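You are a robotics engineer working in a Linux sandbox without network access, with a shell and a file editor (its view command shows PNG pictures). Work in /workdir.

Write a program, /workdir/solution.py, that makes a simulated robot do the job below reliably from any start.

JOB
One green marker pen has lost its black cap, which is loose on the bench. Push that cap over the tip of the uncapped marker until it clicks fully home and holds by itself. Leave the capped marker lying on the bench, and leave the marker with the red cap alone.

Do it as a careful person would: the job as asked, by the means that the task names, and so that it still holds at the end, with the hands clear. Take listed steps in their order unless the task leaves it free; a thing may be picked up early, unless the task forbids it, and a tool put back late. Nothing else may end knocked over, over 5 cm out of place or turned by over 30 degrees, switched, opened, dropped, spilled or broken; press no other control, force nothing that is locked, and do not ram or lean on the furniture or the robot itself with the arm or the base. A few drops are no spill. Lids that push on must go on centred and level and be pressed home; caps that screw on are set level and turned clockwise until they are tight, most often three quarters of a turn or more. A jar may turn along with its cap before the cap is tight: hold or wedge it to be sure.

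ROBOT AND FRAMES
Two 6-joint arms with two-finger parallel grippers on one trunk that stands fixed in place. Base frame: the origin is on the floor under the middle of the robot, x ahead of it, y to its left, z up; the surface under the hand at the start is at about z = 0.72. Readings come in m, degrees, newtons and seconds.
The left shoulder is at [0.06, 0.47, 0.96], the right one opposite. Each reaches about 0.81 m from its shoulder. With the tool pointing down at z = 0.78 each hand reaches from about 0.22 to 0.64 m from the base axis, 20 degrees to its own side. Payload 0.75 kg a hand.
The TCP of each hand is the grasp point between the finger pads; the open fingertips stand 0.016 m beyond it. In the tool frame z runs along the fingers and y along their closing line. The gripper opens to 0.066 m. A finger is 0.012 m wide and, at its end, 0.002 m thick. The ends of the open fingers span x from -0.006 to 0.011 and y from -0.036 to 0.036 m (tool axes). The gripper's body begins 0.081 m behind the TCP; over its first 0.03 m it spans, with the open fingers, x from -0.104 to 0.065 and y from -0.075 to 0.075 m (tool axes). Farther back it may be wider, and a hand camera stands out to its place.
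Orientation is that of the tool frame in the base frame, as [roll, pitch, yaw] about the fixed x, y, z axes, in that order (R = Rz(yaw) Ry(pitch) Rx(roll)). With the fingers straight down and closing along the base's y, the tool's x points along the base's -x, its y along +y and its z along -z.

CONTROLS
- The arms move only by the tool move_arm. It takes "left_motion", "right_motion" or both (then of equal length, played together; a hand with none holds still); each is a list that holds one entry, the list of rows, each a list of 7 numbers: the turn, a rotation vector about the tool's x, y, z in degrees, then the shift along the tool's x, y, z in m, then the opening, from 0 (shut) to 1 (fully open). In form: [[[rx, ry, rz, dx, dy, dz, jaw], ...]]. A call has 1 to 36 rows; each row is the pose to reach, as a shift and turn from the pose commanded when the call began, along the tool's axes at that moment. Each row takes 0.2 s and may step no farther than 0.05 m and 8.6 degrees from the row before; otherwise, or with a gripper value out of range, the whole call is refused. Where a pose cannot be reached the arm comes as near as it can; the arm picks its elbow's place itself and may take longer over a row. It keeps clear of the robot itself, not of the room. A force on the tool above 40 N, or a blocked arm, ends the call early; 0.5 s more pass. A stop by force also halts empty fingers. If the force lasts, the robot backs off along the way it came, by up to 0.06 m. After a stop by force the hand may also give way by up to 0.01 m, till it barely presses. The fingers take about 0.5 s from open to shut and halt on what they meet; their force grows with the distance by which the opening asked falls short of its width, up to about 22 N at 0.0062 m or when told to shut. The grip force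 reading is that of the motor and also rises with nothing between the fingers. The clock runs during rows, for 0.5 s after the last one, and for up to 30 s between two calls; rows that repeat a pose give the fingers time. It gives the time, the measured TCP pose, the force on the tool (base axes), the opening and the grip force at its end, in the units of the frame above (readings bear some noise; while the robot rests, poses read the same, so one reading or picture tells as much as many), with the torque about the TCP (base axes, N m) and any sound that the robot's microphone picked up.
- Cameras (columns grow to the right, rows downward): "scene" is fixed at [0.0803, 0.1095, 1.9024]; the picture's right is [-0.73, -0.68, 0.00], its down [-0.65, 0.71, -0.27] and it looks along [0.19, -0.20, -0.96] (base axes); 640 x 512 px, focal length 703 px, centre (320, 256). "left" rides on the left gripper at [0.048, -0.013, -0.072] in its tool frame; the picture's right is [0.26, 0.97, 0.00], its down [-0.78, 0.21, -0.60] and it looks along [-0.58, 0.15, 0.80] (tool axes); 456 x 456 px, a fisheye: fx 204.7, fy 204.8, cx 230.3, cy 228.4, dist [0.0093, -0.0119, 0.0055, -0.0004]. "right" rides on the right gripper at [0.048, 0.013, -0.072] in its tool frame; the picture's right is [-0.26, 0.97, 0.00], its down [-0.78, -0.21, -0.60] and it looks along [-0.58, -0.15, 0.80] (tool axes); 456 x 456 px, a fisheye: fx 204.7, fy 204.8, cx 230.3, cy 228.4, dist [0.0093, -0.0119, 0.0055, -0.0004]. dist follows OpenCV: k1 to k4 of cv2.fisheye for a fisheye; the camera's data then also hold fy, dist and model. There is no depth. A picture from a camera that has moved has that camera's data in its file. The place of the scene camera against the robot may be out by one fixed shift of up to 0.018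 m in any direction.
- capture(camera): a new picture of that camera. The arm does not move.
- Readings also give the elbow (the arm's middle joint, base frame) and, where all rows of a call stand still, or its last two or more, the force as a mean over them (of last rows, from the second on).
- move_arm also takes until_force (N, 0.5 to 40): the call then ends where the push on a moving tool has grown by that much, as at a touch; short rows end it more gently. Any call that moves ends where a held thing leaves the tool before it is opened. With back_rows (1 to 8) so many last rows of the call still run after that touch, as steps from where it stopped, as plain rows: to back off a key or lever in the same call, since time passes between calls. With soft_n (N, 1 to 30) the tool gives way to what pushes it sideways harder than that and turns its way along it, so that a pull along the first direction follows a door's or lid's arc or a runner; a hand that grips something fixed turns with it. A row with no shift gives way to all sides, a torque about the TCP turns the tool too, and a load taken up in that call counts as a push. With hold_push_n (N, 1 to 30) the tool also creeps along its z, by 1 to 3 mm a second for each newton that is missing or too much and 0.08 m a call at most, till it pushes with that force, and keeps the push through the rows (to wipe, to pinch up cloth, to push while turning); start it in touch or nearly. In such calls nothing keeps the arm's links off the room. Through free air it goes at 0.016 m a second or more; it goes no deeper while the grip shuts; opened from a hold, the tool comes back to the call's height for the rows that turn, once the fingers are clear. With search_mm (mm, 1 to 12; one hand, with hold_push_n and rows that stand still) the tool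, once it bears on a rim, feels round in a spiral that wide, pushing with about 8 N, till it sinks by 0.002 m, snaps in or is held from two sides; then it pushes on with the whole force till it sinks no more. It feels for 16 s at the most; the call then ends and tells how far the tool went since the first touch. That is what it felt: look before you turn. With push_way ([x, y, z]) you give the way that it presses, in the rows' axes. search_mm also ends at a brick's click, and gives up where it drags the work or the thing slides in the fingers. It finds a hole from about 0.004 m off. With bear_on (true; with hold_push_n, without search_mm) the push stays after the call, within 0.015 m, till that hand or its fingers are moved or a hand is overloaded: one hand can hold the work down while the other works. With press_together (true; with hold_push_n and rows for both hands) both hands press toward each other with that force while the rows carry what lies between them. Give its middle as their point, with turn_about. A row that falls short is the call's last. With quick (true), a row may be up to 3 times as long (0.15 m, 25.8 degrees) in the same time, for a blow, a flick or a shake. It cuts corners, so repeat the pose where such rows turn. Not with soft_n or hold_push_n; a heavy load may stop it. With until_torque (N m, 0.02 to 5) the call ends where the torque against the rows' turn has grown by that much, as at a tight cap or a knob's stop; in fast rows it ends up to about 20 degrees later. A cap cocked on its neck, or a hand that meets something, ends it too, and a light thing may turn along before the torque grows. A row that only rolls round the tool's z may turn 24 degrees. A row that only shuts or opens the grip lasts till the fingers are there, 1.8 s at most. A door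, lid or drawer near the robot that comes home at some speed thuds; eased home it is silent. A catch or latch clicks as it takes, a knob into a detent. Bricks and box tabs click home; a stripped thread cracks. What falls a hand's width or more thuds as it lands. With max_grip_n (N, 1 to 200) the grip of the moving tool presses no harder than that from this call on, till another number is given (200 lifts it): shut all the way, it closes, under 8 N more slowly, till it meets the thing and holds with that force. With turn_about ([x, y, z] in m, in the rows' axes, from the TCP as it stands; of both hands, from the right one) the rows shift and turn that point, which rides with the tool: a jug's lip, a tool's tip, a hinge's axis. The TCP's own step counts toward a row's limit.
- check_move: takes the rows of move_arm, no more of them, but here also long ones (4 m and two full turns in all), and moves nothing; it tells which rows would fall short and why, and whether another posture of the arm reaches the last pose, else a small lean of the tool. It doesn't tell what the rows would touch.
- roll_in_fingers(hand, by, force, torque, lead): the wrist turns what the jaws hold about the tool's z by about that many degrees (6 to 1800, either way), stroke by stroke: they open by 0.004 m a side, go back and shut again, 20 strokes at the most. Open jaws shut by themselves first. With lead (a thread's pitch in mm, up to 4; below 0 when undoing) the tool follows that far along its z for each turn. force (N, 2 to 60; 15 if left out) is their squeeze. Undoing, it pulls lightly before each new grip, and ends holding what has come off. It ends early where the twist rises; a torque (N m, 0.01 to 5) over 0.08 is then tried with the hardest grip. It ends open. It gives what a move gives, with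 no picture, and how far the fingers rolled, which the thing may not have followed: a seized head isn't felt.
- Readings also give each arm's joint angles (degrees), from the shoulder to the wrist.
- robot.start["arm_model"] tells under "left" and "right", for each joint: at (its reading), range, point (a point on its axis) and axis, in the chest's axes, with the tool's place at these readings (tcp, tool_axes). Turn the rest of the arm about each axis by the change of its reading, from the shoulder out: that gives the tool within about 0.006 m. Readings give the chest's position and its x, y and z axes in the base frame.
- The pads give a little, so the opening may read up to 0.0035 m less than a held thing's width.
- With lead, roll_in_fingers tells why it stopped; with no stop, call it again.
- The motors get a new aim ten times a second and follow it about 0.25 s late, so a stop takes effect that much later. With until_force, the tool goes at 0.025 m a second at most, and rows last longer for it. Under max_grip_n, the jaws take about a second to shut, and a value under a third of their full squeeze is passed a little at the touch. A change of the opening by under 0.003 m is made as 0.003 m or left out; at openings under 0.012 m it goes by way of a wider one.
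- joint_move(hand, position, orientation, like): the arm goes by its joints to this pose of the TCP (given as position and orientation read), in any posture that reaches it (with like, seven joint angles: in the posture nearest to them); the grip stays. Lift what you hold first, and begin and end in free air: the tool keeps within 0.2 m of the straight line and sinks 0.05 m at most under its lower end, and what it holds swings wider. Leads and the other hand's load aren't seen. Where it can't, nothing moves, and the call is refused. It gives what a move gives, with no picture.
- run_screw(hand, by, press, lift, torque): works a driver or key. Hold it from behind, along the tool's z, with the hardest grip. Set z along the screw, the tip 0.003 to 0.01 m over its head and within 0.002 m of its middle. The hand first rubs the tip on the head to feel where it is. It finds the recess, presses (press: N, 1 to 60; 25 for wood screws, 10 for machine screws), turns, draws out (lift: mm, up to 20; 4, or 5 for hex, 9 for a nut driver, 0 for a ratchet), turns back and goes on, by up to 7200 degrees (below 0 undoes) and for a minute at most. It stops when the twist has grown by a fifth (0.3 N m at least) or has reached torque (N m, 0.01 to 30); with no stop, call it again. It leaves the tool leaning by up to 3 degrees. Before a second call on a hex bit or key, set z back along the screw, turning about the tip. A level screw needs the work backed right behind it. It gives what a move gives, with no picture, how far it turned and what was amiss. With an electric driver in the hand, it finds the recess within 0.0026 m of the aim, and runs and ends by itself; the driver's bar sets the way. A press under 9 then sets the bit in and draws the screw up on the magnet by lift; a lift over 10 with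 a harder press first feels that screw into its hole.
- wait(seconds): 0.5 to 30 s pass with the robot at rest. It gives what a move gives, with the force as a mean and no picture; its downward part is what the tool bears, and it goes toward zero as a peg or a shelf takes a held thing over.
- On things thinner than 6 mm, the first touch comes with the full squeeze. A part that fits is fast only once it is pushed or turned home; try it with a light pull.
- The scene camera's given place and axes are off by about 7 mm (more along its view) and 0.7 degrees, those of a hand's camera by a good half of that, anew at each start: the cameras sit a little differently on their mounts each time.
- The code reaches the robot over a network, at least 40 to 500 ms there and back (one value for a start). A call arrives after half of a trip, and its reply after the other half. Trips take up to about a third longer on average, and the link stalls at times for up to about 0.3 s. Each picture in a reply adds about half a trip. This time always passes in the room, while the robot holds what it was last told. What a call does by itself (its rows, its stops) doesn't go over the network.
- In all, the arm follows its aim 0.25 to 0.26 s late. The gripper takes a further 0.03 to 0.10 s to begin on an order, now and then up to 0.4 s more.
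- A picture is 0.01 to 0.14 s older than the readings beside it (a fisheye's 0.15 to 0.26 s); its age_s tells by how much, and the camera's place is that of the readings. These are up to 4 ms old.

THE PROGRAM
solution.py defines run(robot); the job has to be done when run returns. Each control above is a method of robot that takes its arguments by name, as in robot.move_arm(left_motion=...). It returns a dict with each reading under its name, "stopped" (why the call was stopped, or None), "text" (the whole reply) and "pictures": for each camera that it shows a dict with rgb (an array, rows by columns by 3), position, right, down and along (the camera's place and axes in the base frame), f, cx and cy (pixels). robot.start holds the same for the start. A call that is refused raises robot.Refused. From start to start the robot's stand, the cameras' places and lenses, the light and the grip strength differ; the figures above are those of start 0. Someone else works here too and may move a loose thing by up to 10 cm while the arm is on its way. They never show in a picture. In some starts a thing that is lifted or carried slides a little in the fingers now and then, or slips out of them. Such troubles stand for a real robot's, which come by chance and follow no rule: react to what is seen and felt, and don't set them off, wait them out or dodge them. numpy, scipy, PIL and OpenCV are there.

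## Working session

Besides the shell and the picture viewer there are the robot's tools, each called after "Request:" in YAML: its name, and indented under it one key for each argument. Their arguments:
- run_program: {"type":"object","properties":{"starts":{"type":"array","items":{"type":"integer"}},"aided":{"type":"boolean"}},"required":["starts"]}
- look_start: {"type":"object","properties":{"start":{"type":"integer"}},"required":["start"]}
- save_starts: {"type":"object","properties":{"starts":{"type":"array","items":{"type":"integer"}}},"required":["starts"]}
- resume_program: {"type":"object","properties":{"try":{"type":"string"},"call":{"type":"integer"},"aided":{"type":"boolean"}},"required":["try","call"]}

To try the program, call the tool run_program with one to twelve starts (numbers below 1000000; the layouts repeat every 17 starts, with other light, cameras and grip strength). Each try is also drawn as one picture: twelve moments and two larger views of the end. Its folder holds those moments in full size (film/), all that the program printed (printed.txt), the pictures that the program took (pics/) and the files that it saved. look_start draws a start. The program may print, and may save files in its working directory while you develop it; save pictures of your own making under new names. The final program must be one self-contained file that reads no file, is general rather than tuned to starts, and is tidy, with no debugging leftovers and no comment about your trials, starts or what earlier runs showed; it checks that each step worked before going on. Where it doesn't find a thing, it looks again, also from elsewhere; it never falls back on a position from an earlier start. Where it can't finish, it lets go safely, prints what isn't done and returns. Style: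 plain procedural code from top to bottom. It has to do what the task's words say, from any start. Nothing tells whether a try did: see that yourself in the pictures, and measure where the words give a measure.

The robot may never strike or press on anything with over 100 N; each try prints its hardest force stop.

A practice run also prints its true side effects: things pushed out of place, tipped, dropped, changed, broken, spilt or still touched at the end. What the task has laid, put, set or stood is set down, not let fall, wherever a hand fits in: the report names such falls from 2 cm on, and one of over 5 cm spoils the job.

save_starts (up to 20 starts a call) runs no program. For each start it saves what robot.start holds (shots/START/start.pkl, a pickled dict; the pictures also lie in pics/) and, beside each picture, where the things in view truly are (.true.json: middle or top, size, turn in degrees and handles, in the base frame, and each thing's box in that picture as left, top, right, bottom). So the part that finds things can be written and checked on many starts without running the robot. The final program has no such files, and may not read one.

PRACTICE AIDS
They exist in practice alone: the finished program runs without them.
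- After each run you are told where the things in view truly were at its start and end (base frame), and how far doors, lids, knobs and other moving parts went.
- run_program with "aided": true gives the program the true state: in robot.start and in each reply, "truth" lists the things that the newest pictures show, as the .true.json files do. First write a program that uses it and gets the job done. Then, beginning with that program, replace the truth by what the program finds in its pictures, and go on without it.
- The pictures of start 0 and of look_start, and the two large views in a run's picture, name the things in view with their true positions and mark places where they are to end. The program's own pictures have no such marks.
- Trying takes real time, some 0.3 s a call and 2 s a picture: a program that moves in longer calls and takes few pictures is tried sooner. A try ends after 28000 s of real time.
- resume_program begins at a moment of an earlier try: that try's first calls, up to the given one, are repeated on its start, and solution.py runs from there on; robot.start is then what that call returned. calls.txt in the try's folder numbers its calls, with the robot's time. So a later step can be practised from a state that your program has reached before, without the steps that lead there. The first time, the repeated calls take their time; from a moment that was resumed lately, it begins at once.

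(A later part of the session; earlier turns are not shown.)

```bash
cd /workdir; ls; ls dev runs; wc -l dev/*.py; cat dev/base.py dev/kin.py dev/ctl.py dev/cam.py
```

```text
dev
pics
runs
shots
solution.py
start0
view
dev:
base.py
cam.py
ctl.py
e1.py
e2.py
e3.py
e4.py
e4a.py
e5.py
e5a.py
e6.py
e7.py
fingerfit.py
fit.py
kin.py
lib.py
mont.py
off.pkl
t.py

runs:
002_start2
003_start2
004_start1
005_start1
006_start1
007_start1
008_start1
009_start1
010_start1
   47 dev/base.py
   26 dev/cam.py
   56 dev/ctl.py
   24 dev/e1.py
   40 dev/e2.py
   13 dev/e3.py
    4 dev/e4.py
   44 dev/e4a.py
   11 dev/e5.py
   20 dev/e5a.py
   12 dev/e6.py
   16 dev/e7.py
   58 dev/fingerfit.py
  136 dev/fit.py
   27 dev/kin.py
    5 dev/lib.py
    7 dev/mont.py
   13 dev/t.py
  559 total
import pickle, time
import numpy as np, cv2
from scipy.spatial.transform import Rotation as Rot

def unit(v):
    v=np.asarray(v,float); return v/np.linalg.norm(v)
def pose(r,h):
    T=np.eye(4); T[:3,:3]=Rot.from_euler('xyz',r[h+'_orientation'],degrees=True).as_matrix(); T[:3,3]=r[h+'_position']; return T
def frame(p,z,x):
    z=unit(z); x=unit(np.asarray(x,float)-np.dot(x,z)*z); T=np.eye(4); T[:3,:3]=np.c_[x,np.cross(z,x),z]; T[:3,3]=p; return T
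LOG=[]
class S: pass
st=S(); st.jaw={'left':1.,'right':1.}
def rec(r,tag):
    st.r=r; LOG.append((tag,r)); return r
def rows_to(h,T,jaw,n):
    D=np.linalg.inv(pose(st.r,h))@T; rv=Rot.from_matrix(D[:3,:3]).as_rotvec(degrees=True)
    return [[*map(float,rv*k/n),*map(float,D[:3,3]*k/n),jaw] for k in range(1,n+1)]
def go(robot,tag='',step=0.02,hold=0,**goals):
    kw={k:goals.pop(k) for k in list(goals) if k not in('left','right')}
    n=1
    for h,T in goals.items():
        D=np.linalg.inv(pose(st.r,h))@T
        n=max(n,int(np.ceil(np.linalg.norm(D[:3,3])/step)),int(np.ceil(np.degrees(Rot.from_matrix(D[:3,:3]).magnitude())/7)))
    n=min(n,36-hold)
    a={}
    for h,T in goals.items():
        rows=rows_to(h,T,st.jaw[h],n); a[h+'_motion']=[rows+[rows[-1]]*hold]
    r=rec(robot.move_arm(**a,**kw),tag)
    for h,T in goals.items():
        P=pose(r,h)
        print(tag,h,'t',r['time_s'],'err mm',np.round((P[:3,3]-T[:3,3])*1e3,1),'deg',np.round(Rot.from_matrix(P[:3,:3]@T[:3,:3].T).as_rotvec(degrees=True),1),'F',r[h+'_force'],'q',r[h+'_joint angles'],r['stopped'])
    return r
def grip(robot,tag='',**jaws):
    kw={k:jaws.pop(k) for k in list(jaws) if k not in('left','right')}
    st.jaw.update(jaws)
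    r=rec(robot.move_arm(**{h+'_motion':[[[0,0,0,0,0,0,j]]*3] for h,j in jaws.items()},**kw),tag)
    print(tag,[(h,r[h+'_opening'],r[h+'_grip_force']) for h in jaws]); return r
def cap_(robot,c,tag=''):
    r=robot.capture(camera=c); LOG.append((tag,dict(st.r,**r))); return r
def dump():
    pickle.dump(LOG,open('log.pkl','wb'))
def truth(r):
    t=r['truth']; t=t['things'] if isinstance(t,dict) else t
    m=[o for o in t if o['name'].startswith('black')]
    c=[o for o in t if o['name']=='marker cap' and o['centre'][0]<0.52]
    return (m[0] if m else None),(c[0] if c else None)
JN=[0,1,3,4,5,6]
def make_arm(start,h):
    m=start['arm_model'][h]; C=np.array(start['chest axes']).T; c=np.array(start['chest position'])
    T=np.eye(4); T[:3,:3]=Rot.from_matrix(C@np.array(m['tool_axes']).T).as_matrix(); T[:3,3]=C@m['tcp']+c
    return dict(q0=np.radians(m['at'])[JN],lim=np.radians(m['range'])[JN],p=np.array(m['point'])[JN]@C.T+c,w=np.array([unit(C@m['axis'][j]) for j in JN]),T=T)
def rotm(v):
    return cv2.Rodrigues(np.asarray(v,float))[0]
def rotv(R):
    return Rot.from_matrix(R).as_rotvec()
def fk(A,q):
    R=np.eye(3); t=np.zeros(3); W=[];P=[]
    for w,p,d in zip(A['w'],A['p'],q-A['q0']):
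        W.append(R@w); P.append(R@p+t); Rj=rotm(w*d); t=t+R@(p-Rj@p); R=R@Rj
    T=np.eye(4); T[:3,:3]=R@A['T'][:3,:3]; T[:3,3]=R@A['T'][:3,3]+t
    W=np.array(W); J=np.vstack([np.cross(W,T[:3,3]-np.array(P)).T,W.T])
    return T,J
def ik(A,T,q,it=40):
    q=np.array(q,float)
    for _ in range(it):
        F,J=fk(A,q); e=np.r_[T[:3,3]-F[:3,3],rotv(T[:3,:3]@F[:3,:3].T)]
        if np.abs(e).max()<1e-6: return q
        d=np.linalg.solve(J.T@J+1e-6*np.eye(6),J.T@e); q+=d*min(1,0.4/np.abs(d).max())
    return None
def joints(A,r,h):
    return ik(A,pose(r,h),np.radians(r[h+'_joint angles'])[JN])
def torques(A,r,h,key='_force'):
    return fk(A,joints(A,r,h))[1].T@np.r_[r[h+key],r[h+'_ft_torque']]
PLAY=np.radians([0.15,1.1,0.42,0.25,0.28,0.22])
H=('left','right')
ARM={}
def init(robot):
    r=rec(robot.start,'start')
    for h in H:
        ARM[h]=make_arm(r,h); ARM[h]['slack']=np.zeros(6); ARM[h]['q']=joints(ARM[h],r,h)
        st.jaw[h]=1. if r[h+'_opening']>0.05 else 0.
def solve(h,T,seed=None):
    A=ARM[h]; best=None
    for q0 in ([A['q']] if seed is None else [seed]):
        q=ik(A,T,q0)
        if q is not None: q=(q+np.pi)%(2*np.pi)-np.pi
    return q
def drive(robot,paths,tag='',**kw):
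    a={};plan={}
    for h,P in paths.items():
        A=ARM[h]; s=A['slack'].copy(); prev=A['q']; inv=np.linalg.inv(fk(A,prev+s)[0]); rows=[]
        for q in P:
            go_=np.abs(q-prev)>np.radians(0.06)
            s=np.where(go_,np.sign(q-prev)*PLAY,s); prev=np.where(go_,q,prev)
            D=inv@fk(A,prev+s)[0]; rows.append([*np.degrees(rotv(D[:3,:3])).tolist(),*D[:3,3].tolist(),st.jaw[h]])
        a[h+'_motion']=[rows]; plan[h]=(prev,s)
    r=robot.move_arm(**a,**kw)
    r['dbg']={h:(ARM[h]['q'],ARM[h]['slack'],*plan[h]) for h in plan}
    rec(r,tag)
    for h in H:
        A=ARM[h]; q=joints(A,r,h)
        if h in plan:
            aim,s=plan[h]
            moved=(q-A['q'])*np.sign(s)>np.radians(0.15)
            A['slack']=np.where(moved|(np.abs(aim-A['q'])>0.05),s,np.clip(aim+s-q,-PLAY,PLAY))
        A['q']=q
    return r
def reach(robot,goals,tag='',step=0.02,tol=0.0015,tries=4,**kw):
    Q={h:solve(h,T) for h,T in goals.items()}
    for it in range(tries):
        n=1
        for h,q in Q.items():
            A=ARM[h]; F=[fk(A,A['q']+(q-A['q'])*k/8)[0] for k in range(9)]
            n=max(n,*[int(np.ceil(8*max(np.linalg.norm(b[:3,3]-a[:3,3])/step,np.linalg.norm(rotv(b[:3,:3]@a[:3,:3].T))/np.radians(6)))) for a,b in zip(F,F[1:])])
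        m=min(n,36)
        r=drive(robot,{h:[ARM[h]['q']+(q-ARM[h]['q'])*k/n for k in range(1,m+1)] for h,q in Q.items()},tag,**kw)
        for h,T in list(goals.items()):
            if h not in Q: continue
            P=pose(r,h); e=P[:3,3]-T[:3,3]; w=np.degrees(rotv(P[:3,:3]@T[:3,:3].T))
            print(tag,h,'t',r['time_s'],'err',np.round(e*1e3,1),np.round(w,1),'dq',np.round(np.degrees(ARM[h]['q']-Q[h]),2),'F',r[h+'_force'],r['stopped'] or '')
            if np.linalg.norm(e)<tol and np.linalg.norm(w)<1: del Q[h]
        if not Q or r['stopped']: break
    return r
def shift(T,d):
    T=T.copy(); T[:3,3]+=d; return T
def held(p,u,n,ang):
    # tool pose with the part's axis u at angle ang from tool z toward tool x, camera on side n
    u=unit(u); n=unit(np.asarray(n,float)-np.dot(n,u)*u); a=np.radians(ang)
    return frame(p,np.cos(a)*u-np.sin(a)*n,np.sin(a)*u+np.cos(a)*n)
def cam_of(pic,T=None,off=None):
    """camera dict with axes and place in the frame T (base if None)"""
    R=np.array([pic['right'],pic['down'],pic['along']],float).T
    u,_,vt=np.linalg.svd(R); R=u@vt; p=np.array(pic['position'],float)
    if T is not None: R=T[:3,:3].T@R; p=T[:3,:3].T@(p-T[:3,3])
    if off is not None: p=p+off
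    return dict(R=R,p=p,f=np.array([pic['f'],pic.get('fy',pic['f'])]),c=np.array([pic['cx'],pic['cy']]),k=pic.get('dist') if pic.get('model')=='fisheye' else None,rgb=pic['rgb'])
def project(cam,P):
    v=(np.asarray(P)-cam['p'])@cam['R']
    if cam['k'] is None: return v[...,:2]/np.maximum(v[...,2:],1e-6)*cam['f']+cam['c']
    r=np.maximum(np.linalg.norm(v[...,:2],axis=-1,keepdims=True),1e-12); t=np.arctan2(r,v[...,2:]); k=cam['k']; t2=t*t
    return v[...,:2]/r*t*(1+t2*(k[0]+t2*(k[1]+t2*(k[2]+t2*k[3]))))*cam['f']+cam['c']
def ray(cam,uv):
    m=(np.asarray(uv,float)-cam['c'])/cam['f']
    if cam['k'] is None: v=np.concatenate([m,np.ones_like(m[...,:1])],-1)
    else:
        d=np.maximum(np.linalg.norm(m,axis=-1,keepdims=True),1e-12); t=d.copy(); k=cam['k']
        for _ in range(5):
            t2=t*t; t=d/(1+t2*(k[0]+t2*(k[1]+t2*(k[2]+t2*k[3]))))
        v=np.concatenate([m/d*np.sin(t),np.cos(t)],-1)
    v=v@cam['R'].T
    return v/np.linalg.norm(v,axis=-1,keepdims=True)
def sample(img,uv):
    uv=np.asarray(uv,np.float32); sh=uv.shape[:-1]; uv=uv.reshape(-1,sh[-1],2)
    o=cv2.remap(img,uv[...,0].copy(),uv[...,1].copy(),cv2.INTER_LINEAR)
    return o.reshape(sh+img.shape[2:])
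```

```bash
cd /workdir; cat dev/fit.py
```

```text
PROFILE={'marker':np.array([(-92,0),(-92,7.3),(-90.5,8.5),(-62,9.9),(-1,10),(0,9.5),(0,8),(15,8),(23,4.7),(23,0)])*1e-3,
         'cap':np.array([(-47.5,0),(-47.5,7.5),(-45.5,9),(-10,10.4),(0,10.5),(0,0)])*1e-3}
def inv(T):
    return np.linalg.inv(T)
def apply(T,P):
    return np.asarray(P)@T[:3,:3].T+T[:3,3]
def nudge(T,x):
    D=np.eye(4); D[:3,:3]=rotm(x[3:6]); D[:3,3]=x[:3]; return T@D
def tone(rgb,part):
    r,g,b=cv2.GaussianBlur(rgb.astype(np.float32),(0,0),0.7).transpose(2,0,1)
    if part=='marker': return g+1.5*(g-r)
    if part=='cap': return -(r+0.7*(r-b))
    return -(r+g+b)/3
def rim(part,eye):
    prof=PROFILE[part]; d=np.diff(prof,axis=0); psi=np.arctan2(-d[:,1],d[:,0])
    rho=max(np.hypot(*eye[:2]),1e-6); found=[]
    for i,((s0,r0),(ds,dr)) in enumerate(zip(prof,d)):
        if ds>0.001:
            n=int(np.ceil(ds/0.0025)); t=(np.arange(n)+0.5)/n; s,r=s0+t*ds,r0+t*dr
            c=(r+(s-eye[2])*np.tan(psi[i]))/rho; ok=np.abs(c)<1
            for sg in(-1,1): found.append(np.c_[s,r,sg*np.arccos(np.clip(c,-1,1)),np.full(n,psi[i])][ok])
        if i and psi[i]>psi[i-1]:
            a=np.linspace(-np.pi,np.pi,int(r0*3000),endpoint=False); p=np.arctan((rho*np.cos(a)-r0)/(s0-eye[2]+1e-9))
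            found.append(np.c_[np.full(len(a),s0),np.full(len(a),r0),a,p][(p>psi[i-1])&(p<psi[i])])
    s,r,a,p=np.vstack(found).T; a=a+np.arctan2(eye[1],eye[0])
    return np.c_[r*np.cos(a),r*np.sin(a),s],np.c_[np.cos(p)*np.cos(a),np.cos(p)*np.sin(a),np.sin(p)]
def in_part(part,P):
    s,r=PROFILE[part].T
    return np.hypot(P[...,0],P[...,1])<np.interp(P[...,2],s+np.arange(len(s))*1e-9,r,left=-1,right=-1)
def in_hand(opening,P,m=0.002):
    b=0.016-P[...,2]; y=np.abs(P[...,1])-opening/2
    return (b>-m)&(b<0.1)&(np.abs(P[...,0]-0.0025)<0.0048+0.37*b+m)&(y>0.1*b-m)&(y<0.0024+0.5*b+m)
def outline(cam,part,T,hands=(),others=()):
    eye=apply(inv(T),cam['p']); P,N=rim(part,eye)
    d=P+0.001*N-eye; dist=np.linalg.norm(d,axis=1,keepdims=True); d/=dist
    t=np.arange(-0.08,0.08,0.0015); S=eye+(dist+t)[...,None]*d[:,None]
    free=~in_part(part,S).any(1); S=apply(T,S); real=dist+t>0.02
    for Th,o in hands:
        free&=~(in_hand(o,apply(inv(Th),S))&real&((t<0.003)|(part=='cap'))).any(1)
    for name,To in others:
        free&=~(in_part(name,apply(inv(To),S))&(t<0.003)).any(1)
    uv=project(cam,apply(T,P)); along=project(cam,apply(T,P+1e-4*np.cross(N,d)))-uv
    n=np.c_[along[:,1],-along[:,0]]/np.linalg.norm(along,axis=1,keepdims=True)
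    n*=np.sign(((project(cam,apply(T,P+1e-4*N))-uv)*n).sum(1))[:,None]
    free&=in_view(cam,uv)
    return P[free],uv[free],n[free]
def in_view(cam,uv):
    h,w=cam['rgb'].shape[:2]
    if cam['k'] is not None: return np.linalg.norm(uv-[w/2,h/2],axis=-1)<w/2-8
    return (np.abs(uv-[w/2,h/2])<[w/2-4,h/2-4]).all(-1)
def contrast(img,uv,n,gap=1.5):
    a,b=sample(img,uv-gap*n),sample(img,uv+gap*n)
    return (a-b)/(0.5*(np.abs(a)+np.abs(b))+20)
def best_shift(img,uv,n,span):
    g=np.arange(-span,span+1.); G=np.stack(np.meshgrid(g,g),-1).reshape(-1,2)
    score=np.clip(contrast(img,uv+G[:,None],n,2.),-0.15,0.3).mean(1)-0.03*(G**2).sum(1)/span**2
    return G[np.argmax(score)]
def find_edges(img,uv,n,span):
    d=np.arange(-span-1,span+1.01,0.25); v=sample(img,uv[:,None]+d[:,None]*n[:,None])
    g=v[:,:-8]-v[:,8:]; d=d[4:-4]; k=np.arange(len(uv))
    i=np.clip(np.argmax(g*np.exp(-0.5*(d/span)**2),1),2,len(d)-3)
    for _ in range(3): i=np.clip(i+np.argmax(np.c_[g[k,i-1],g[k,i],g[k,i+1]],1)-1,2,len(d)-3)
    a,b,c=g[k,i-2],g[k,i],g[k,i+2]
    at=uv+(d[i]+np.clip(0.25*(a-c)/np.minimum(a-2*b+c,-1e-3),-0.25,0.25))[:,None]*n
    return at,np.clip((contrast(img,at,n)-0.04)/0.16,0,1)*(b>=np.maximum(a,c))
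def fit(scene,sigma,spans,x=None):
    """scene(x) -> list of (cam, part, T, hands, others)"""
    sigma=np.asarray(sigma,float); x=np.zeros(len(sigma)) if x is None else x.copy()
    items=scene(x); imgs=[tone(it[0]['rgb'],it[1]) for it in items]
    for stage,span in enumerate((0,5,3,2,2,2)):
        seen=[]
        for it,img,wide in zip(scene(x),imgs,spans):
            P,uv,n=outline(*it)
            if len(P)<4: seen.append((P[:0],uv[:0],n[:0],np.zeros(0)))
            elif stage==0: seen.append((P,uv+best_shift(img,uv,n,wide),n,np.full(len(P),0.3)))
            else:
                at,w=find_edges(img,uv,n,span); seen.append((P,at,n,w))
        def misfit(x):
            return np.concatenate([((project(it[0],apply(it[2],P))-at)*n).sum(1) for it,(P,at,n,w) in zip(scene(x),seen)])
        w0=np.concatenate([s[3] for s in seen]); r=misfit(x)
        J=np.array([(misfit(x+1e-3*e)-r)/1e-3 for e in np.diag(sigma)]).T; z=np.zeros(len(x))
        for k in range(6):
            w=w0/(1+((r+J@z)/(0.3*span if span and k else 10))**2)
            info=(J.T*w)@J+np.eye(len(x)); z=-np.linalg.solve(info,(J.T*w)@r+x/sigma)
        x=x+z*sigma
    good=w0*np.exp(-0.5*((r+J@z)/0.7)**2); cut=np.cumsum([len(s[0]) for s in seen])[:-1]
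    fit.last=(scene(x),seen)
    return x,[(round(float(g.sum()/max(len(g),8)),2),len(g)) for g in np.split(good,cut)]
def finger_outline(opening):
    P=[];D=[]
    for sg in(-1,1):
        a=np.array([0.0073,sg*opening/2,0.016]); b=a-[0.0096,0,0]
        for p,d,ts,k in [(a+[0,sg*0.0024,0],[0.2,sg*0.43,-1],np.arange(2,22,2),1),(a,[-1,0,0],np.arange(1.5,9),-1),(b,[-0.37,sg*0.103,-1],np.arange(3,30,3),-1)]:
            P+=[p+t*1e-3*np.array(d) for t in ts]; D+=[unit(d)*k*sg]*len(ts)
    return np.array(P),np.array(D)
def calibrate(cams,opening):
    P,D=finger_outline(opening); cam=cams[0]
    img=np.min([tone(c['rgb'],'finger') for c in cams],0)
    uv=project(cam,P); t=project(cam,P+1e-4*D)-uv; n=np.c_[t[:,1],-t[:,0]]/np.linalg.norm(t,axis=1,keepdims=True)
    g=np.arange(-0.011,0.0111,0.001); O=np.stack(np.meshgrid(g,g,np.arange(-0.014,0.0141,0.002)),-1).reshape(-1,3)
    off=O[np.argmax(np.clip(contrast(img,project(cam,P-O[:,None]),n,2.5),-0.2,0.5).mean(1))]
    for span in(4,3,2,2):
        uv=project(cam,P-off); at,w0=find_edges(img,uv,n,span); r=((uv-at)*n).sum(1)
        J=np.array([((project(cam,P-off-1e-5*e)-uv)*n).sum(1)/1e-5 for e in np.eye(3)]).T; z=np.zeros(3)
        for _ in range(5):
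            w=w0/(1+((r+J@z)/(0.3*span))**2); z=-np.linalg.solve((J.T*w)@J+1e3*np.eye(3),(J.T*w)@r)
        off=off+z
    return off,np.mean(w0*np.exp(-0.5*((r+J@z)/0.7)**2))
def axis_frame(p,u):
    u=unit(u); return frame(p,u,np.eye(3)[np.argmin(np.abs(u))])
def draw(sc=4,size=110,gamma=0.7):
    items,seen=fit.last; out=[]
    for it,(P,at,n,w) in zip(items,seen):
        cam=it[0]; uv=project(cam,apply(it[2],P)); c=np.round(uv.mean(0) if len(uv) else cam['c']).astype(int)
        s=int(max(size/2,np.abs(uv-c).max()+12 if len(uv) else 0)); k=sc*size/(2*s)
        im=np.pad(cam['rgb'],((s,s),(s,s),(0,0)))[c[1]:c[1]+2*s,c[0]:c[0]+2*s]
        im=cv2.resize((255*(im/255.)**gamma).astype(np.uint8),(sc*size,sc*size),interpolation=cv2.INTER_CUBIC)
        for p,a,ww in zip(uv,at,w):
            cv2.circle(im,tuple(map(int,(a-c+s+0.5)*k)),1,(0,255,0) if ww>0.5 else (0,80,255),-1); cv2.circle(im,tuple(map(int,(p-c+s+0.5)*k)),1,(255,0,0),-1)
        out.append(im)
    return out
def grid(ims,cols):
    ims=ims+[ims[0]*0]*(-len(ims)%cols)
    return np.vstack([np.hstack(ims[i:i+cols]) for i in range(0,len(ims),cols)])
FLIP=np.diag([1.,-1,-1,1])
def pair_fit(cams,M0,C0,X0,op,spans=(5,20,20,5),sm=(0.003,0.06),sx=(0.008,0.07)):
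    I=np.eye(4)
    def poses(x):
        return nudge(M0,np.r_[x[:5],0]),nudge(C0,np.r_[x[5:10],0]),nudge(X0@C0,x[10:])@inv(C0)
    def scene(x):
        M,C,X=poses(x); Y=inv(X); hl=[(I,op[0]),(X,op[1])]; hr=[(Y,op[0]),(I,op[1])]
        return [(cams[0],'marker',M,hl,[('cap',X@C)]),(cams[0],'cap',X@C,hl,[('marker',M)]),
                (cams[1],'marker',Y@M,hr,[('cap',C)]),(cams[1],'cap',C,hr,[('marker',Y@M)])]
    one=[sm[0]]*3+[sm[1]]*2
    x,q=fit(scene,one+one+[sx[0]]*3+[sx[1]]*3,spans)
    return (*poses(x),q)
```

```bash
cd /workdir; cat dev/e4a.py dev/e5a.py dev/e5.py dev/e6.py dev/e7.py dev/lib.py dev/mont.py
```

```text
OFF={}
def look(robot,h,tag=''):
    r=cap_(robot,h,tag)
    return cam_of(r['pictures'][h],pose(st.r,h),OFF[h])
def in_tool(part,ang):
    a=np.radians(ang); u=np.array([np.sin(a),0,np.cos(a)])
    p=np.array([0.0025,0,0.009])+0.032*u if part=='marker' else np.array([0.0025,0,0.016])+0.022*u
    return frame(p,u,[np.cos(a),0,-np.sin(a)])
def tool_for(p,u,n,G):
    return frame(p,u,n)@inv(G)
def setup(robot,s=None):
    np.set_printoptions(suppress=True,linewidth=200,precision=4)
    init(robot)
def mate_frames(site,az,b,roll):
    az,b=np.radians([az,b]); u=np.array([np.cos(az)*np.cos(b),np.sin(az)*np.cos(b),np.sin(b)]); up=unit([0,0,1]-u[2]*u)
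    return frame(site,u,rotm(u*np.radians(roll[0]))@up),frame(site,-u,rotm(u*np.radians(roll[1]))@up)
def pick_both(robot):
    m,c=truth(st.r)
    for h in H:
        OFF[h],q=calibrate([cam_of(st.r['pictures'][h],pose(st.r,h))],0.066); print(h,OFF[h],q)
    ax=unit([0.17,1,0])
    W={'left':axis_frame(m['centre']+0.0305*ax,ax),'right':axis_frame(np.array(c['centre'])-[0,0,0.024],[0,0,-1])}
    G={'left':in_tool('marker',70),'right':in_tool('cap',25)}; part={'left':'marker','right':'cap'}
    def goal(h):
        if h=='left': return tool_for(W[h][:3,3],W[h][:3,2]*[1,1,0],[0,0,1],G[h])
        return tool_for(W[h][:3,3],[0,0,-1],[0,-1,0],G[h])
    for hgt in(0.08,0.035,0.012,0):
        reach(robot,{h:shift(goal(h),[0,0,hgt]) for h in H},'h%.3f'%hgt,step=0.02 if hgt>0.05 else 0.008,tol=0.002,tries=3)
        for h in H:
            cam=look(robot,h,'h%.3f'%hgt); Th=pose(st.r,h); T=inv(Th)@W[h]
            x,q=fit(lambda x:[(cam,part[h],nudge(T,np.r_[x,0]),[(np.eye(4),0.066)],())],[0.01]*3+[0.08]*2,[25])
            T=nudge(T,np.r_[x,0]); W[h]=Th@T; print('  seen',h,q,W[h][:3,3],W[h][:3,2],(T[:3,3]-G[h][:3,3])*1e3)
    grip(robot,'shut',left=0.,right=0.); print(truth(st.r))
    for h in H: look(robot,h,'shut')
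    reach(robot,{h:shift(pose(st.r,h),[0,0,0.035]) for h in H},'lift',step=0.008,tries=1)
    for h in H: look(robot,h,'lift')
    print(truth(st.r))
    M,C=mate_frames(np.array([0.335,0,0.785]),-65,15,(-40,40))
    u=M[:3,2]
    reach(robot,{'right':shift(C,0.10*u)@inv(G['right'])},'away',tries=1)
    reach(robot,{'left':M@inv(G['left'])},'mate',tries=3)
    reach(robot,{'right':shift(C,0.045*u)@inv(G['right'])},'mate',tries=3)
    for h in H: look(robot,h,'mate')
    cap_(robot,'scene'); print(truth(st.r))
def resume(robot,run):
    np.set_printoptions(suppress=True,linewidth=200,precision=2)
    s=pickle.load(open(f'/workdir/runs/{run}/log.pkl','rb'))[0][1]
    r=rec(robot.wait(seconds=0.5),'start'); r['arm_model']=s['arm_model']
    for h in H:
        ARM[h]=make_arm(s,h); ARM[h]['slack']=np.zeros(6); ARM[h]['q']=joints(ARM[h],r,h); st.jaw[h]=0.
        OFF[h],q=calibrate([cam_of(s['pictures'][h],pose(s,h))],0.066)
    st.M=in_tool('marker',70); st.C=in_tool('cap',25); st.E=np.eye(4)
def measure(robot,wide=8,tag='m'):
    cams=[look(robot,h,tag) for h in H]; Xr=inv(pose(st.r,'left'))@pose(st.r,'right')
    st.M,st.C,st.X,q=pair_fit(cams,st.M,st.C,Xr@st.E,[st.r[h+'_opening'] for h in H],spans=(8,wide,wide,8))
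    st.E=inv(Xr)@st.X; D=inv(st.M)@st.X@st.C@FLIP
    a=inv(in_tool('marker',70))@st.M; b=inv(in_tool('cap',25))@st.C
    print('  REL',D[:3,3]*1e3,np.degrees(D[:2,2]),'roll %.0f'%np.degrees(np.arctan2(D[1,0],D[0,0])),[x[0] for x in q],'M',a[:3,3]*1e3,np.degrees(a[:2,2]),'C',b[:3,3]*1e3,np.degrees(b[:2,2]))
    st.ims+=draw(3)
    return D
def target(d,roll=90):
    X=nudge(st.M,np.r_[0,0,d,0,0,np.radians(roll)])@FLIP@inv(st.C)
    return pose(st.r,'right')@inv(st.X)@X
st.ims=[]
def run(robot):
    resume(robot,'005_start1')
    try:
        measure(robot,30)
        for d in(0.042,0.034,0.026,0.018,0.010,0.004,-0.002):
            r=reach(robot,{'right':target(d)},'d%.3f'%d,step=0.004,tries=3 if d>0.02 else 1,tol=0.0012)
            print('   L F',r['left_force'],[ (k,v) for k,v in r.items() if 'sound' in k or 'hear' in k])
            measure(robot)
        print(r['text'])
    finally:
        dump(); cv2.imwrite('fits.png',grid(st.ims,8)[...,::-1])
def run(robot):
    resume(robot,'005_start1')
    st.M=nudge(st.M,[-0.0035,0,-0.002,0,0.12,0])
    try:
        u=(pose(st.r,'left')@st.M)[:3,2]; L0=pose(st.r,'left'); R0=pose(st.r,'right')
        for k in range(12):
            sl=(pose(st.r,'left')-L0)[:3,3]@u; sr=(pose(st.r,'right')-R0)[:3,3]@u
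            r=reach(robot,{'right':shift(R0,(sr-0.002)*u),'left':shift(L0,(sl+0.002)*u)},'push',step=0.002,tries=1)
            print('   axial F %.1f %.1f'%(u@r['left_force'],u@r['right_force']),'moved %.1f %.1f'%(sl*1e3,sr*1e3),[l for l in r['text'].split('\n') if not l.startswith(('left','right','chest','time'))],r['left_opening'],r['right_opening'])
            look(robot,'right'); m,c=truth(cap_(robot,'left')); print('   true gap %.1f'%(1e3*np.linalg.norm(np.array(m['centre'])-c['centre'])),m['centre'],m['tilt'],c['tilt'])
    finally:
        dump()
def run(robot):
    resume(robot,'005_start1')
    st.M=nudge(st.M,[-0.0035,0,-0.002,0,0.12,0])
    try:
        u=(pose(st.r,'left')@st.M)[:3,2]; L0=pose(st.r,'left'); R0=pose(st.r,'right')
        out=[]
        for k in range(9):
            sl=(pose(st.r,'left')-L0)[:3,3]@u; sr=(pose(st.r,'right')-R0)[:3,3]@u
            import io,contextlib
            with contextlib.redirect_stdout(io.StringIO()):
                r=reach(robot,{'right':shift(R0,(sr+0.0015)*u),'left':shift(L0,(sl-0.0015)*u)},'pull',step=0.002,tries=1)
            sl=(pose(st.r,'left')-L0)[:3,3]@u; sr=(pose(st.r,'right')-R0)[:3,3]@u
            m,c=truth(cap_(robot,'left'))
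            print('axial F %.1f %.1f'%(u@r['left_force'],u@r['right_force']),'apart %.1f'%((sr-sl)*1e3),[l for l in r['text'].split('\n') if not l.startswith(('left','right','chest','time','stops'))],'true gap %.1f'%(1e3*np.linalg.norm(np.array(m['centre'])-c['centre'])))
    finally:
        dump()
for f in ('base','kin','ctl','cam','fit','e4a'): exec(open(f'/workdir/dev/{f}.py').read())
np.set_printoptions(suppress=True,linewidth=200)
def pics(run,h):
    return [(tag,r) for tag,r in pickle.load(open(f'/workdir/runs/{run}/log.pkl','rb')) if h in r.get('pictures',{})]
def save(n,im): cv2.imwrite('/workdir/view/'+n,np.ascontiguousarray(im[...,::-1]))
import sys, numpy as np, cv2
out,cols,sc=sys.argv[1],int(sys.argv[2]),float(sys.argv[3])
ims=[cv2.resize(cv2.imread(f),None,fx=sc,fy=sc,interpolation=cv2.INTER_CUBIC if sc>=1 else cv2.INTER_AREA) for f in sys.argv[4:]]
H=max(i.shape[0] for i in ims);W=max(i.shape[1] for i in ims)
M=np.zeros((H*((len(ims)+cols-1)//cols),W*cols,3),np.uint8)
for j,i in enumerate(ims): M[(j//cols)*H:(j//cols)*H+i.shape[0],(j%cols)*W:(j%cols)*W+i.shape[1]]=i
cv2.imwrite(out,M)
```

```bash
cd /workdir; ls shots/0 shots/0/pics; cat shots/0/pics/000_scene.true.json | head -c 3000; echo; python dev/mont.py view/scenes_a.png 3 0.8 shots/{0,1,2,3,4,5}/pics/000_scene.png; python dev/mont.py view/scenes_b.png 4 0.65 shots/{6,7,8,9,10,11,12,13,14,15,16}/pics/000_scene.png
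```

```text
shots/0:
pics
start.pkl

shots/0/pics:
000_left.json
000_left.png
000_left.true.json
000_right.json
000_right.png
000_right.true.json
000_scene.json
000_scene.png
000_scene.true.json
{"time_s": 0.0, "things": [{"name": "black-ink marker pen", "centre": [0.359, 0.061, 0.73], "size": [0.02, 0.02, 0.123], "yaw": -53.0, "tilt": 90, "foot_top_z": [0.72, 0.74], "box": [190, 297, 253, 347]}, {"name": "marker cap", "centre": [0.35, -0.18, 0.744], "size": [0.021, 0.021, 0.048], "yaw": -90.0, "tilt": 0, "foot_top_z": [0.72, 0.767], "box": [316, 214, 330, 234]}, {"name": "red-ink marker pen", "centre": [0.535, -0.352, 0.73], "size": [0.02, 0.02, 0.123], "yaw": 168.0, "tilt": 90, "foot_top_z": [0.72, 0.74], "box": [305, 85, 335, 123]}, {"name": "contents card", "centre": [0.56, -0.25, 0.72], "size": [0.12, 0.075, 0.001], "yaw": -104.0, "tilt": 0, "foot_top_z": [0.72, 0.721], "box": [225, 96, 303, 159]}, {"name": "marker cap", "centre": [0.587, -0.363, 0.731], "size": [0.021, 0.021, 0.048], "yaw": 168.0, "tilt": 90, "foot_top_z": [0.72, 0.741], "box": [285, 62, 305, 86]}, {"name": "ink pad", "centre": [0.525, -0.11, 0.726], "size": [0.11, 0.07, 0.012], "yaw": -90.0, "tilt": 0, "foot_top_z": [0.72, 0.732], "box": [187, 157, 259, 225]}, {"name": "rubber stamp", "centre": [0.515, 0.0, 0.759], "size": [0.062, 0.032, 0.078], "yaw": -82.0, "tilt": 0, "foot_top_z": [0.72, 0.798], "handles": [[0.515, 0.0, 0.781]], "box": [166, 218, 195, 234]}, {"name": "contents card", "centre": [0.505, 0.13, 0.72], "size": [0.12, 0.075, 0.001], "yaw": -86.0, "tilt": 0, "foot_top_z": [0.72, 0.721], "box": [91, 281, 118, 330]}, {"name": "ink pad lid", "centre": [0.597, -0.11, 0.732], "handles": [[0.631, -0.11, 0.738]], "moves": "turns", "axis": [0.0, 1.0, 0.0], "pivot": [0.561, -0.11, 0.73], "now":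 170.0, "shut_open": [0.0, 175.0], "box": [157, 129, 229, 198]}, {"name": "polythene sleeve", "centre": [0.56, -0.5, 0.72], "corners": [[0.659, -0.565, 0.72], [0.651, -0.425, 0.72], [0.461, -0.435, 0.72], [0.469, -0.575, 0.72]], "top_z": 0.72, "own_corners": [[0.461, -0.435, 0.72], [0.469, -0.575, 0.72], [0.659, -0.565, 0.72], [0.651, -0.425, 0.72]], "lies_open": 1.0, "box": [350, 46, 411, 91]}, {"name": "postal scale tare button", "centre": [0.696, -0.178, 0.739], "handles": [[0.696, -0.178, 0.741]], "moves": "slides", "axis": [0.0, 0.0, -1.0], "now": -0.0, "shut_open": [0.0, 0.002], "box": [177, 97, 187, 107]}, {"name": "second bench drawer", "centre": [0.416, -0.37, 0.589], "handles": [[0.206, -0.37, 0.608]], "moves": "slides", "axis": [-1.0, 0.0, 0.0], "now": 0.0, "shut_open": [0.0, 0.32], "box": [425, 205, 465, 248]}, {"name": "label roll", "centre": [0.63, 0.2, 0.771], "size": [0.072, 0.072, 0.102], "yaw": -90.0, "tilt": 0, "foot_top_z": [0.72, 0.822], "box": [4, 239, 72, 298]}, {"name": "first bench drawer", "centre": [0.416, 0.067, 0.589], "handles": [[0.206, 0.068, 0.608]], "moves": "slides", "axis": [-1.0, 0.0, 0.0], "now": 0.0, "shut_open": [0.0, 0.32], "box": [264, 371, 311, 422]}, {"name": "print button", "centre": [0.738, 0.075, 0.808], "moves": "slides", "axis": [0.0, 0.0, -1.0], "now": -0.0, "shut_open": [0.0, 0.003], "box": [37, 159, 54, 175]}, {"name": 
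```

View /workdir/view/scenes_a.png

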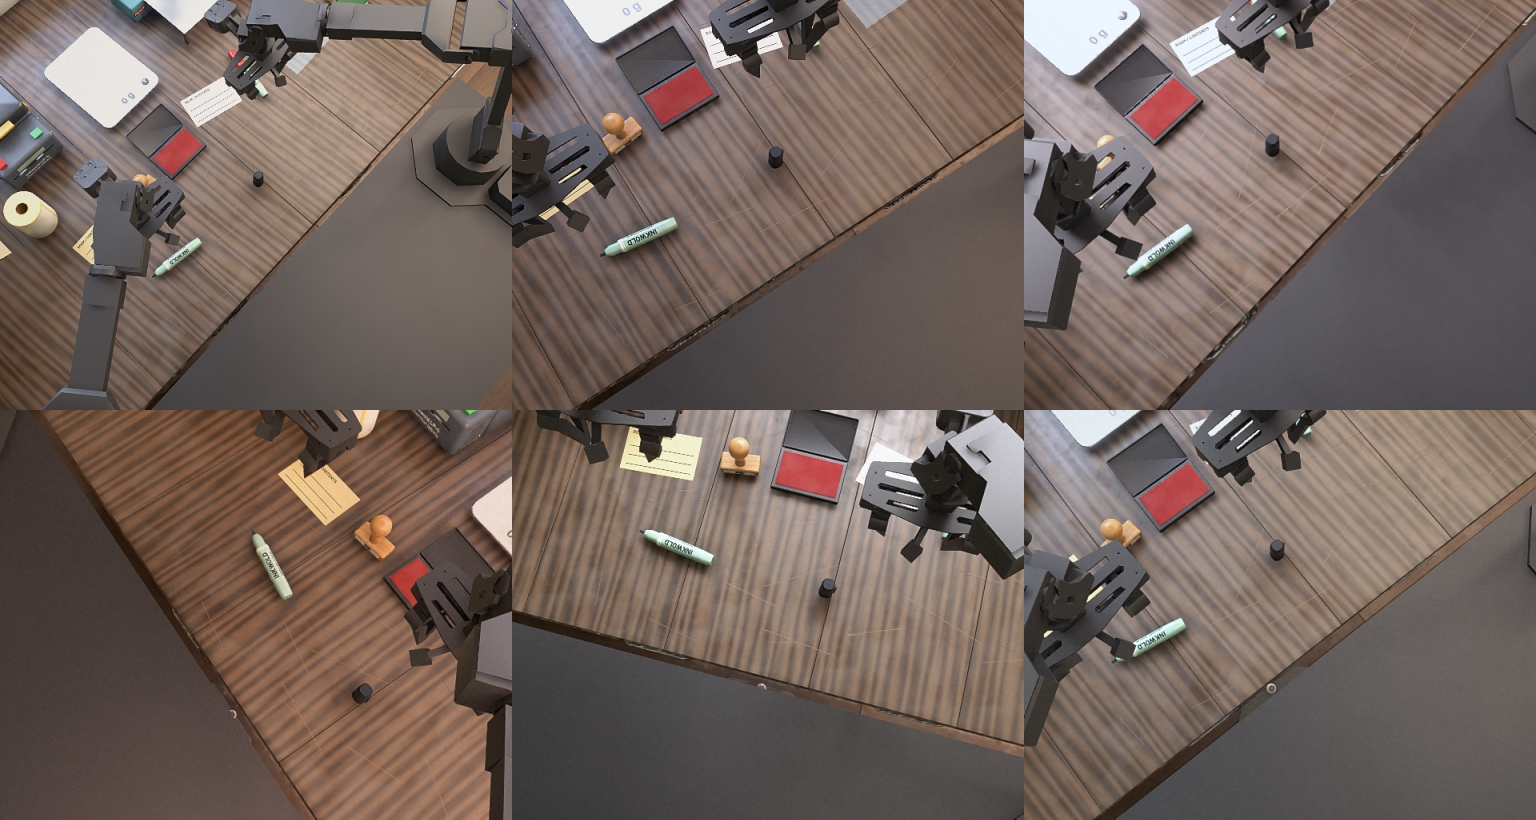

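View /workdir/view/scenes_b.png

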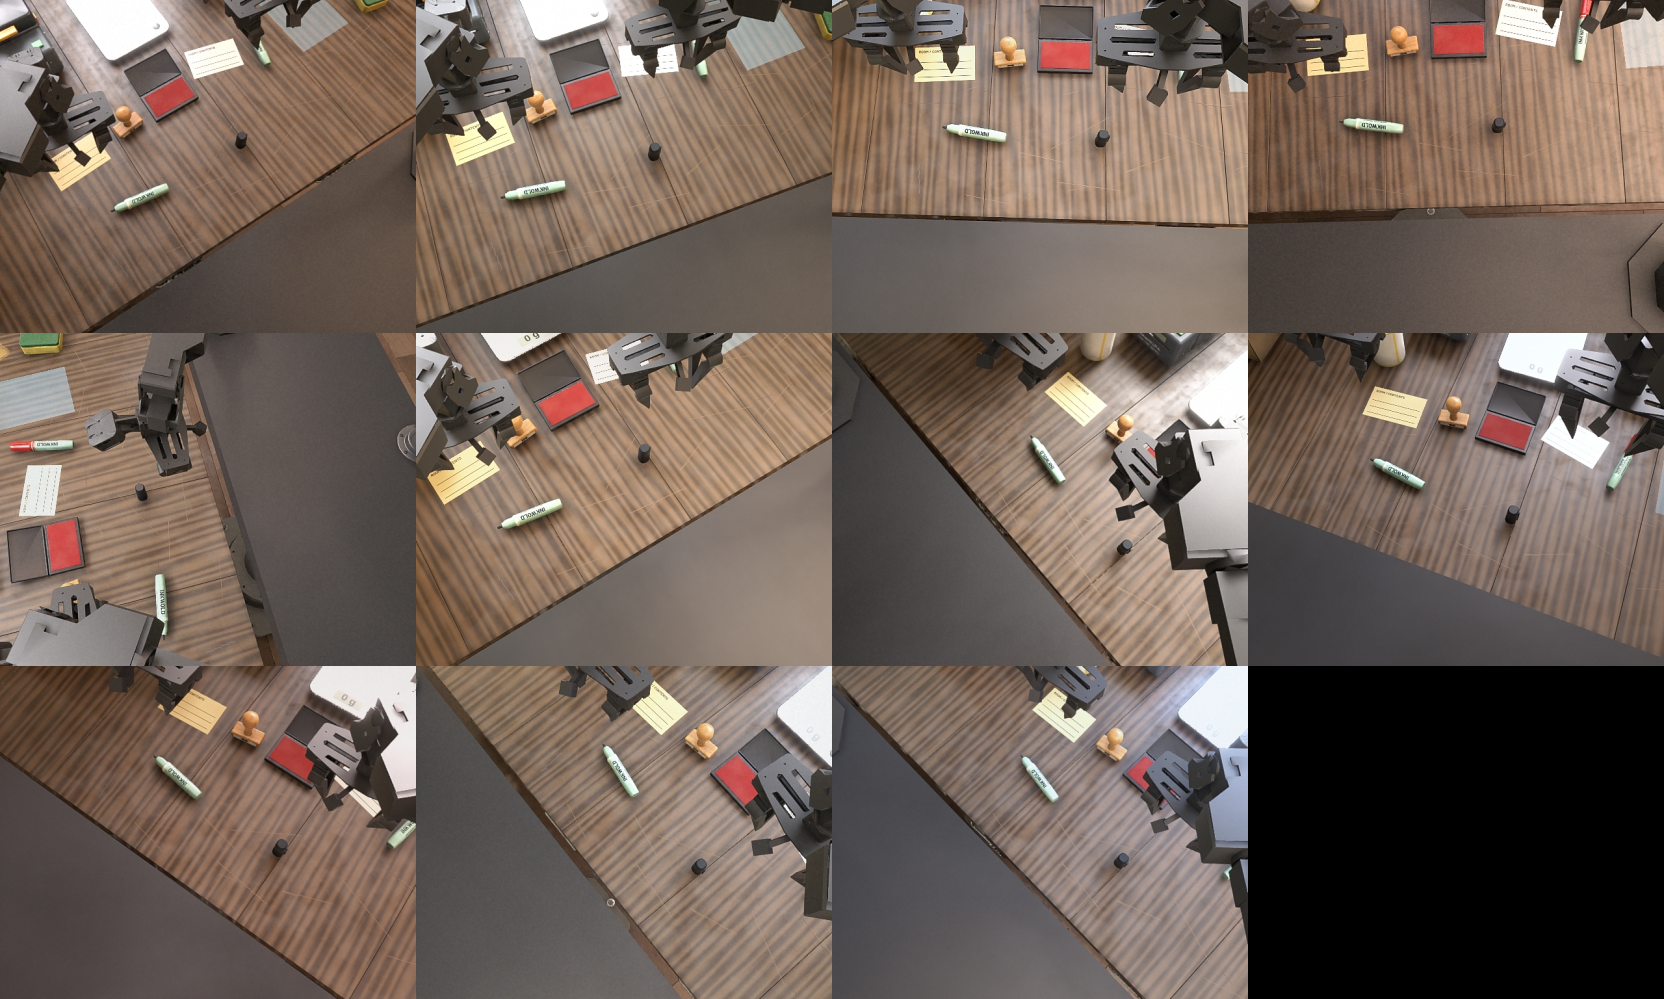

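```bash
cd /workdir; python dev/mont.py view/hands_a.png 4 0.9 shots/{0,1,3,8,10,12}/pics/000_{left,right}.png
```

```text
(no output)
```

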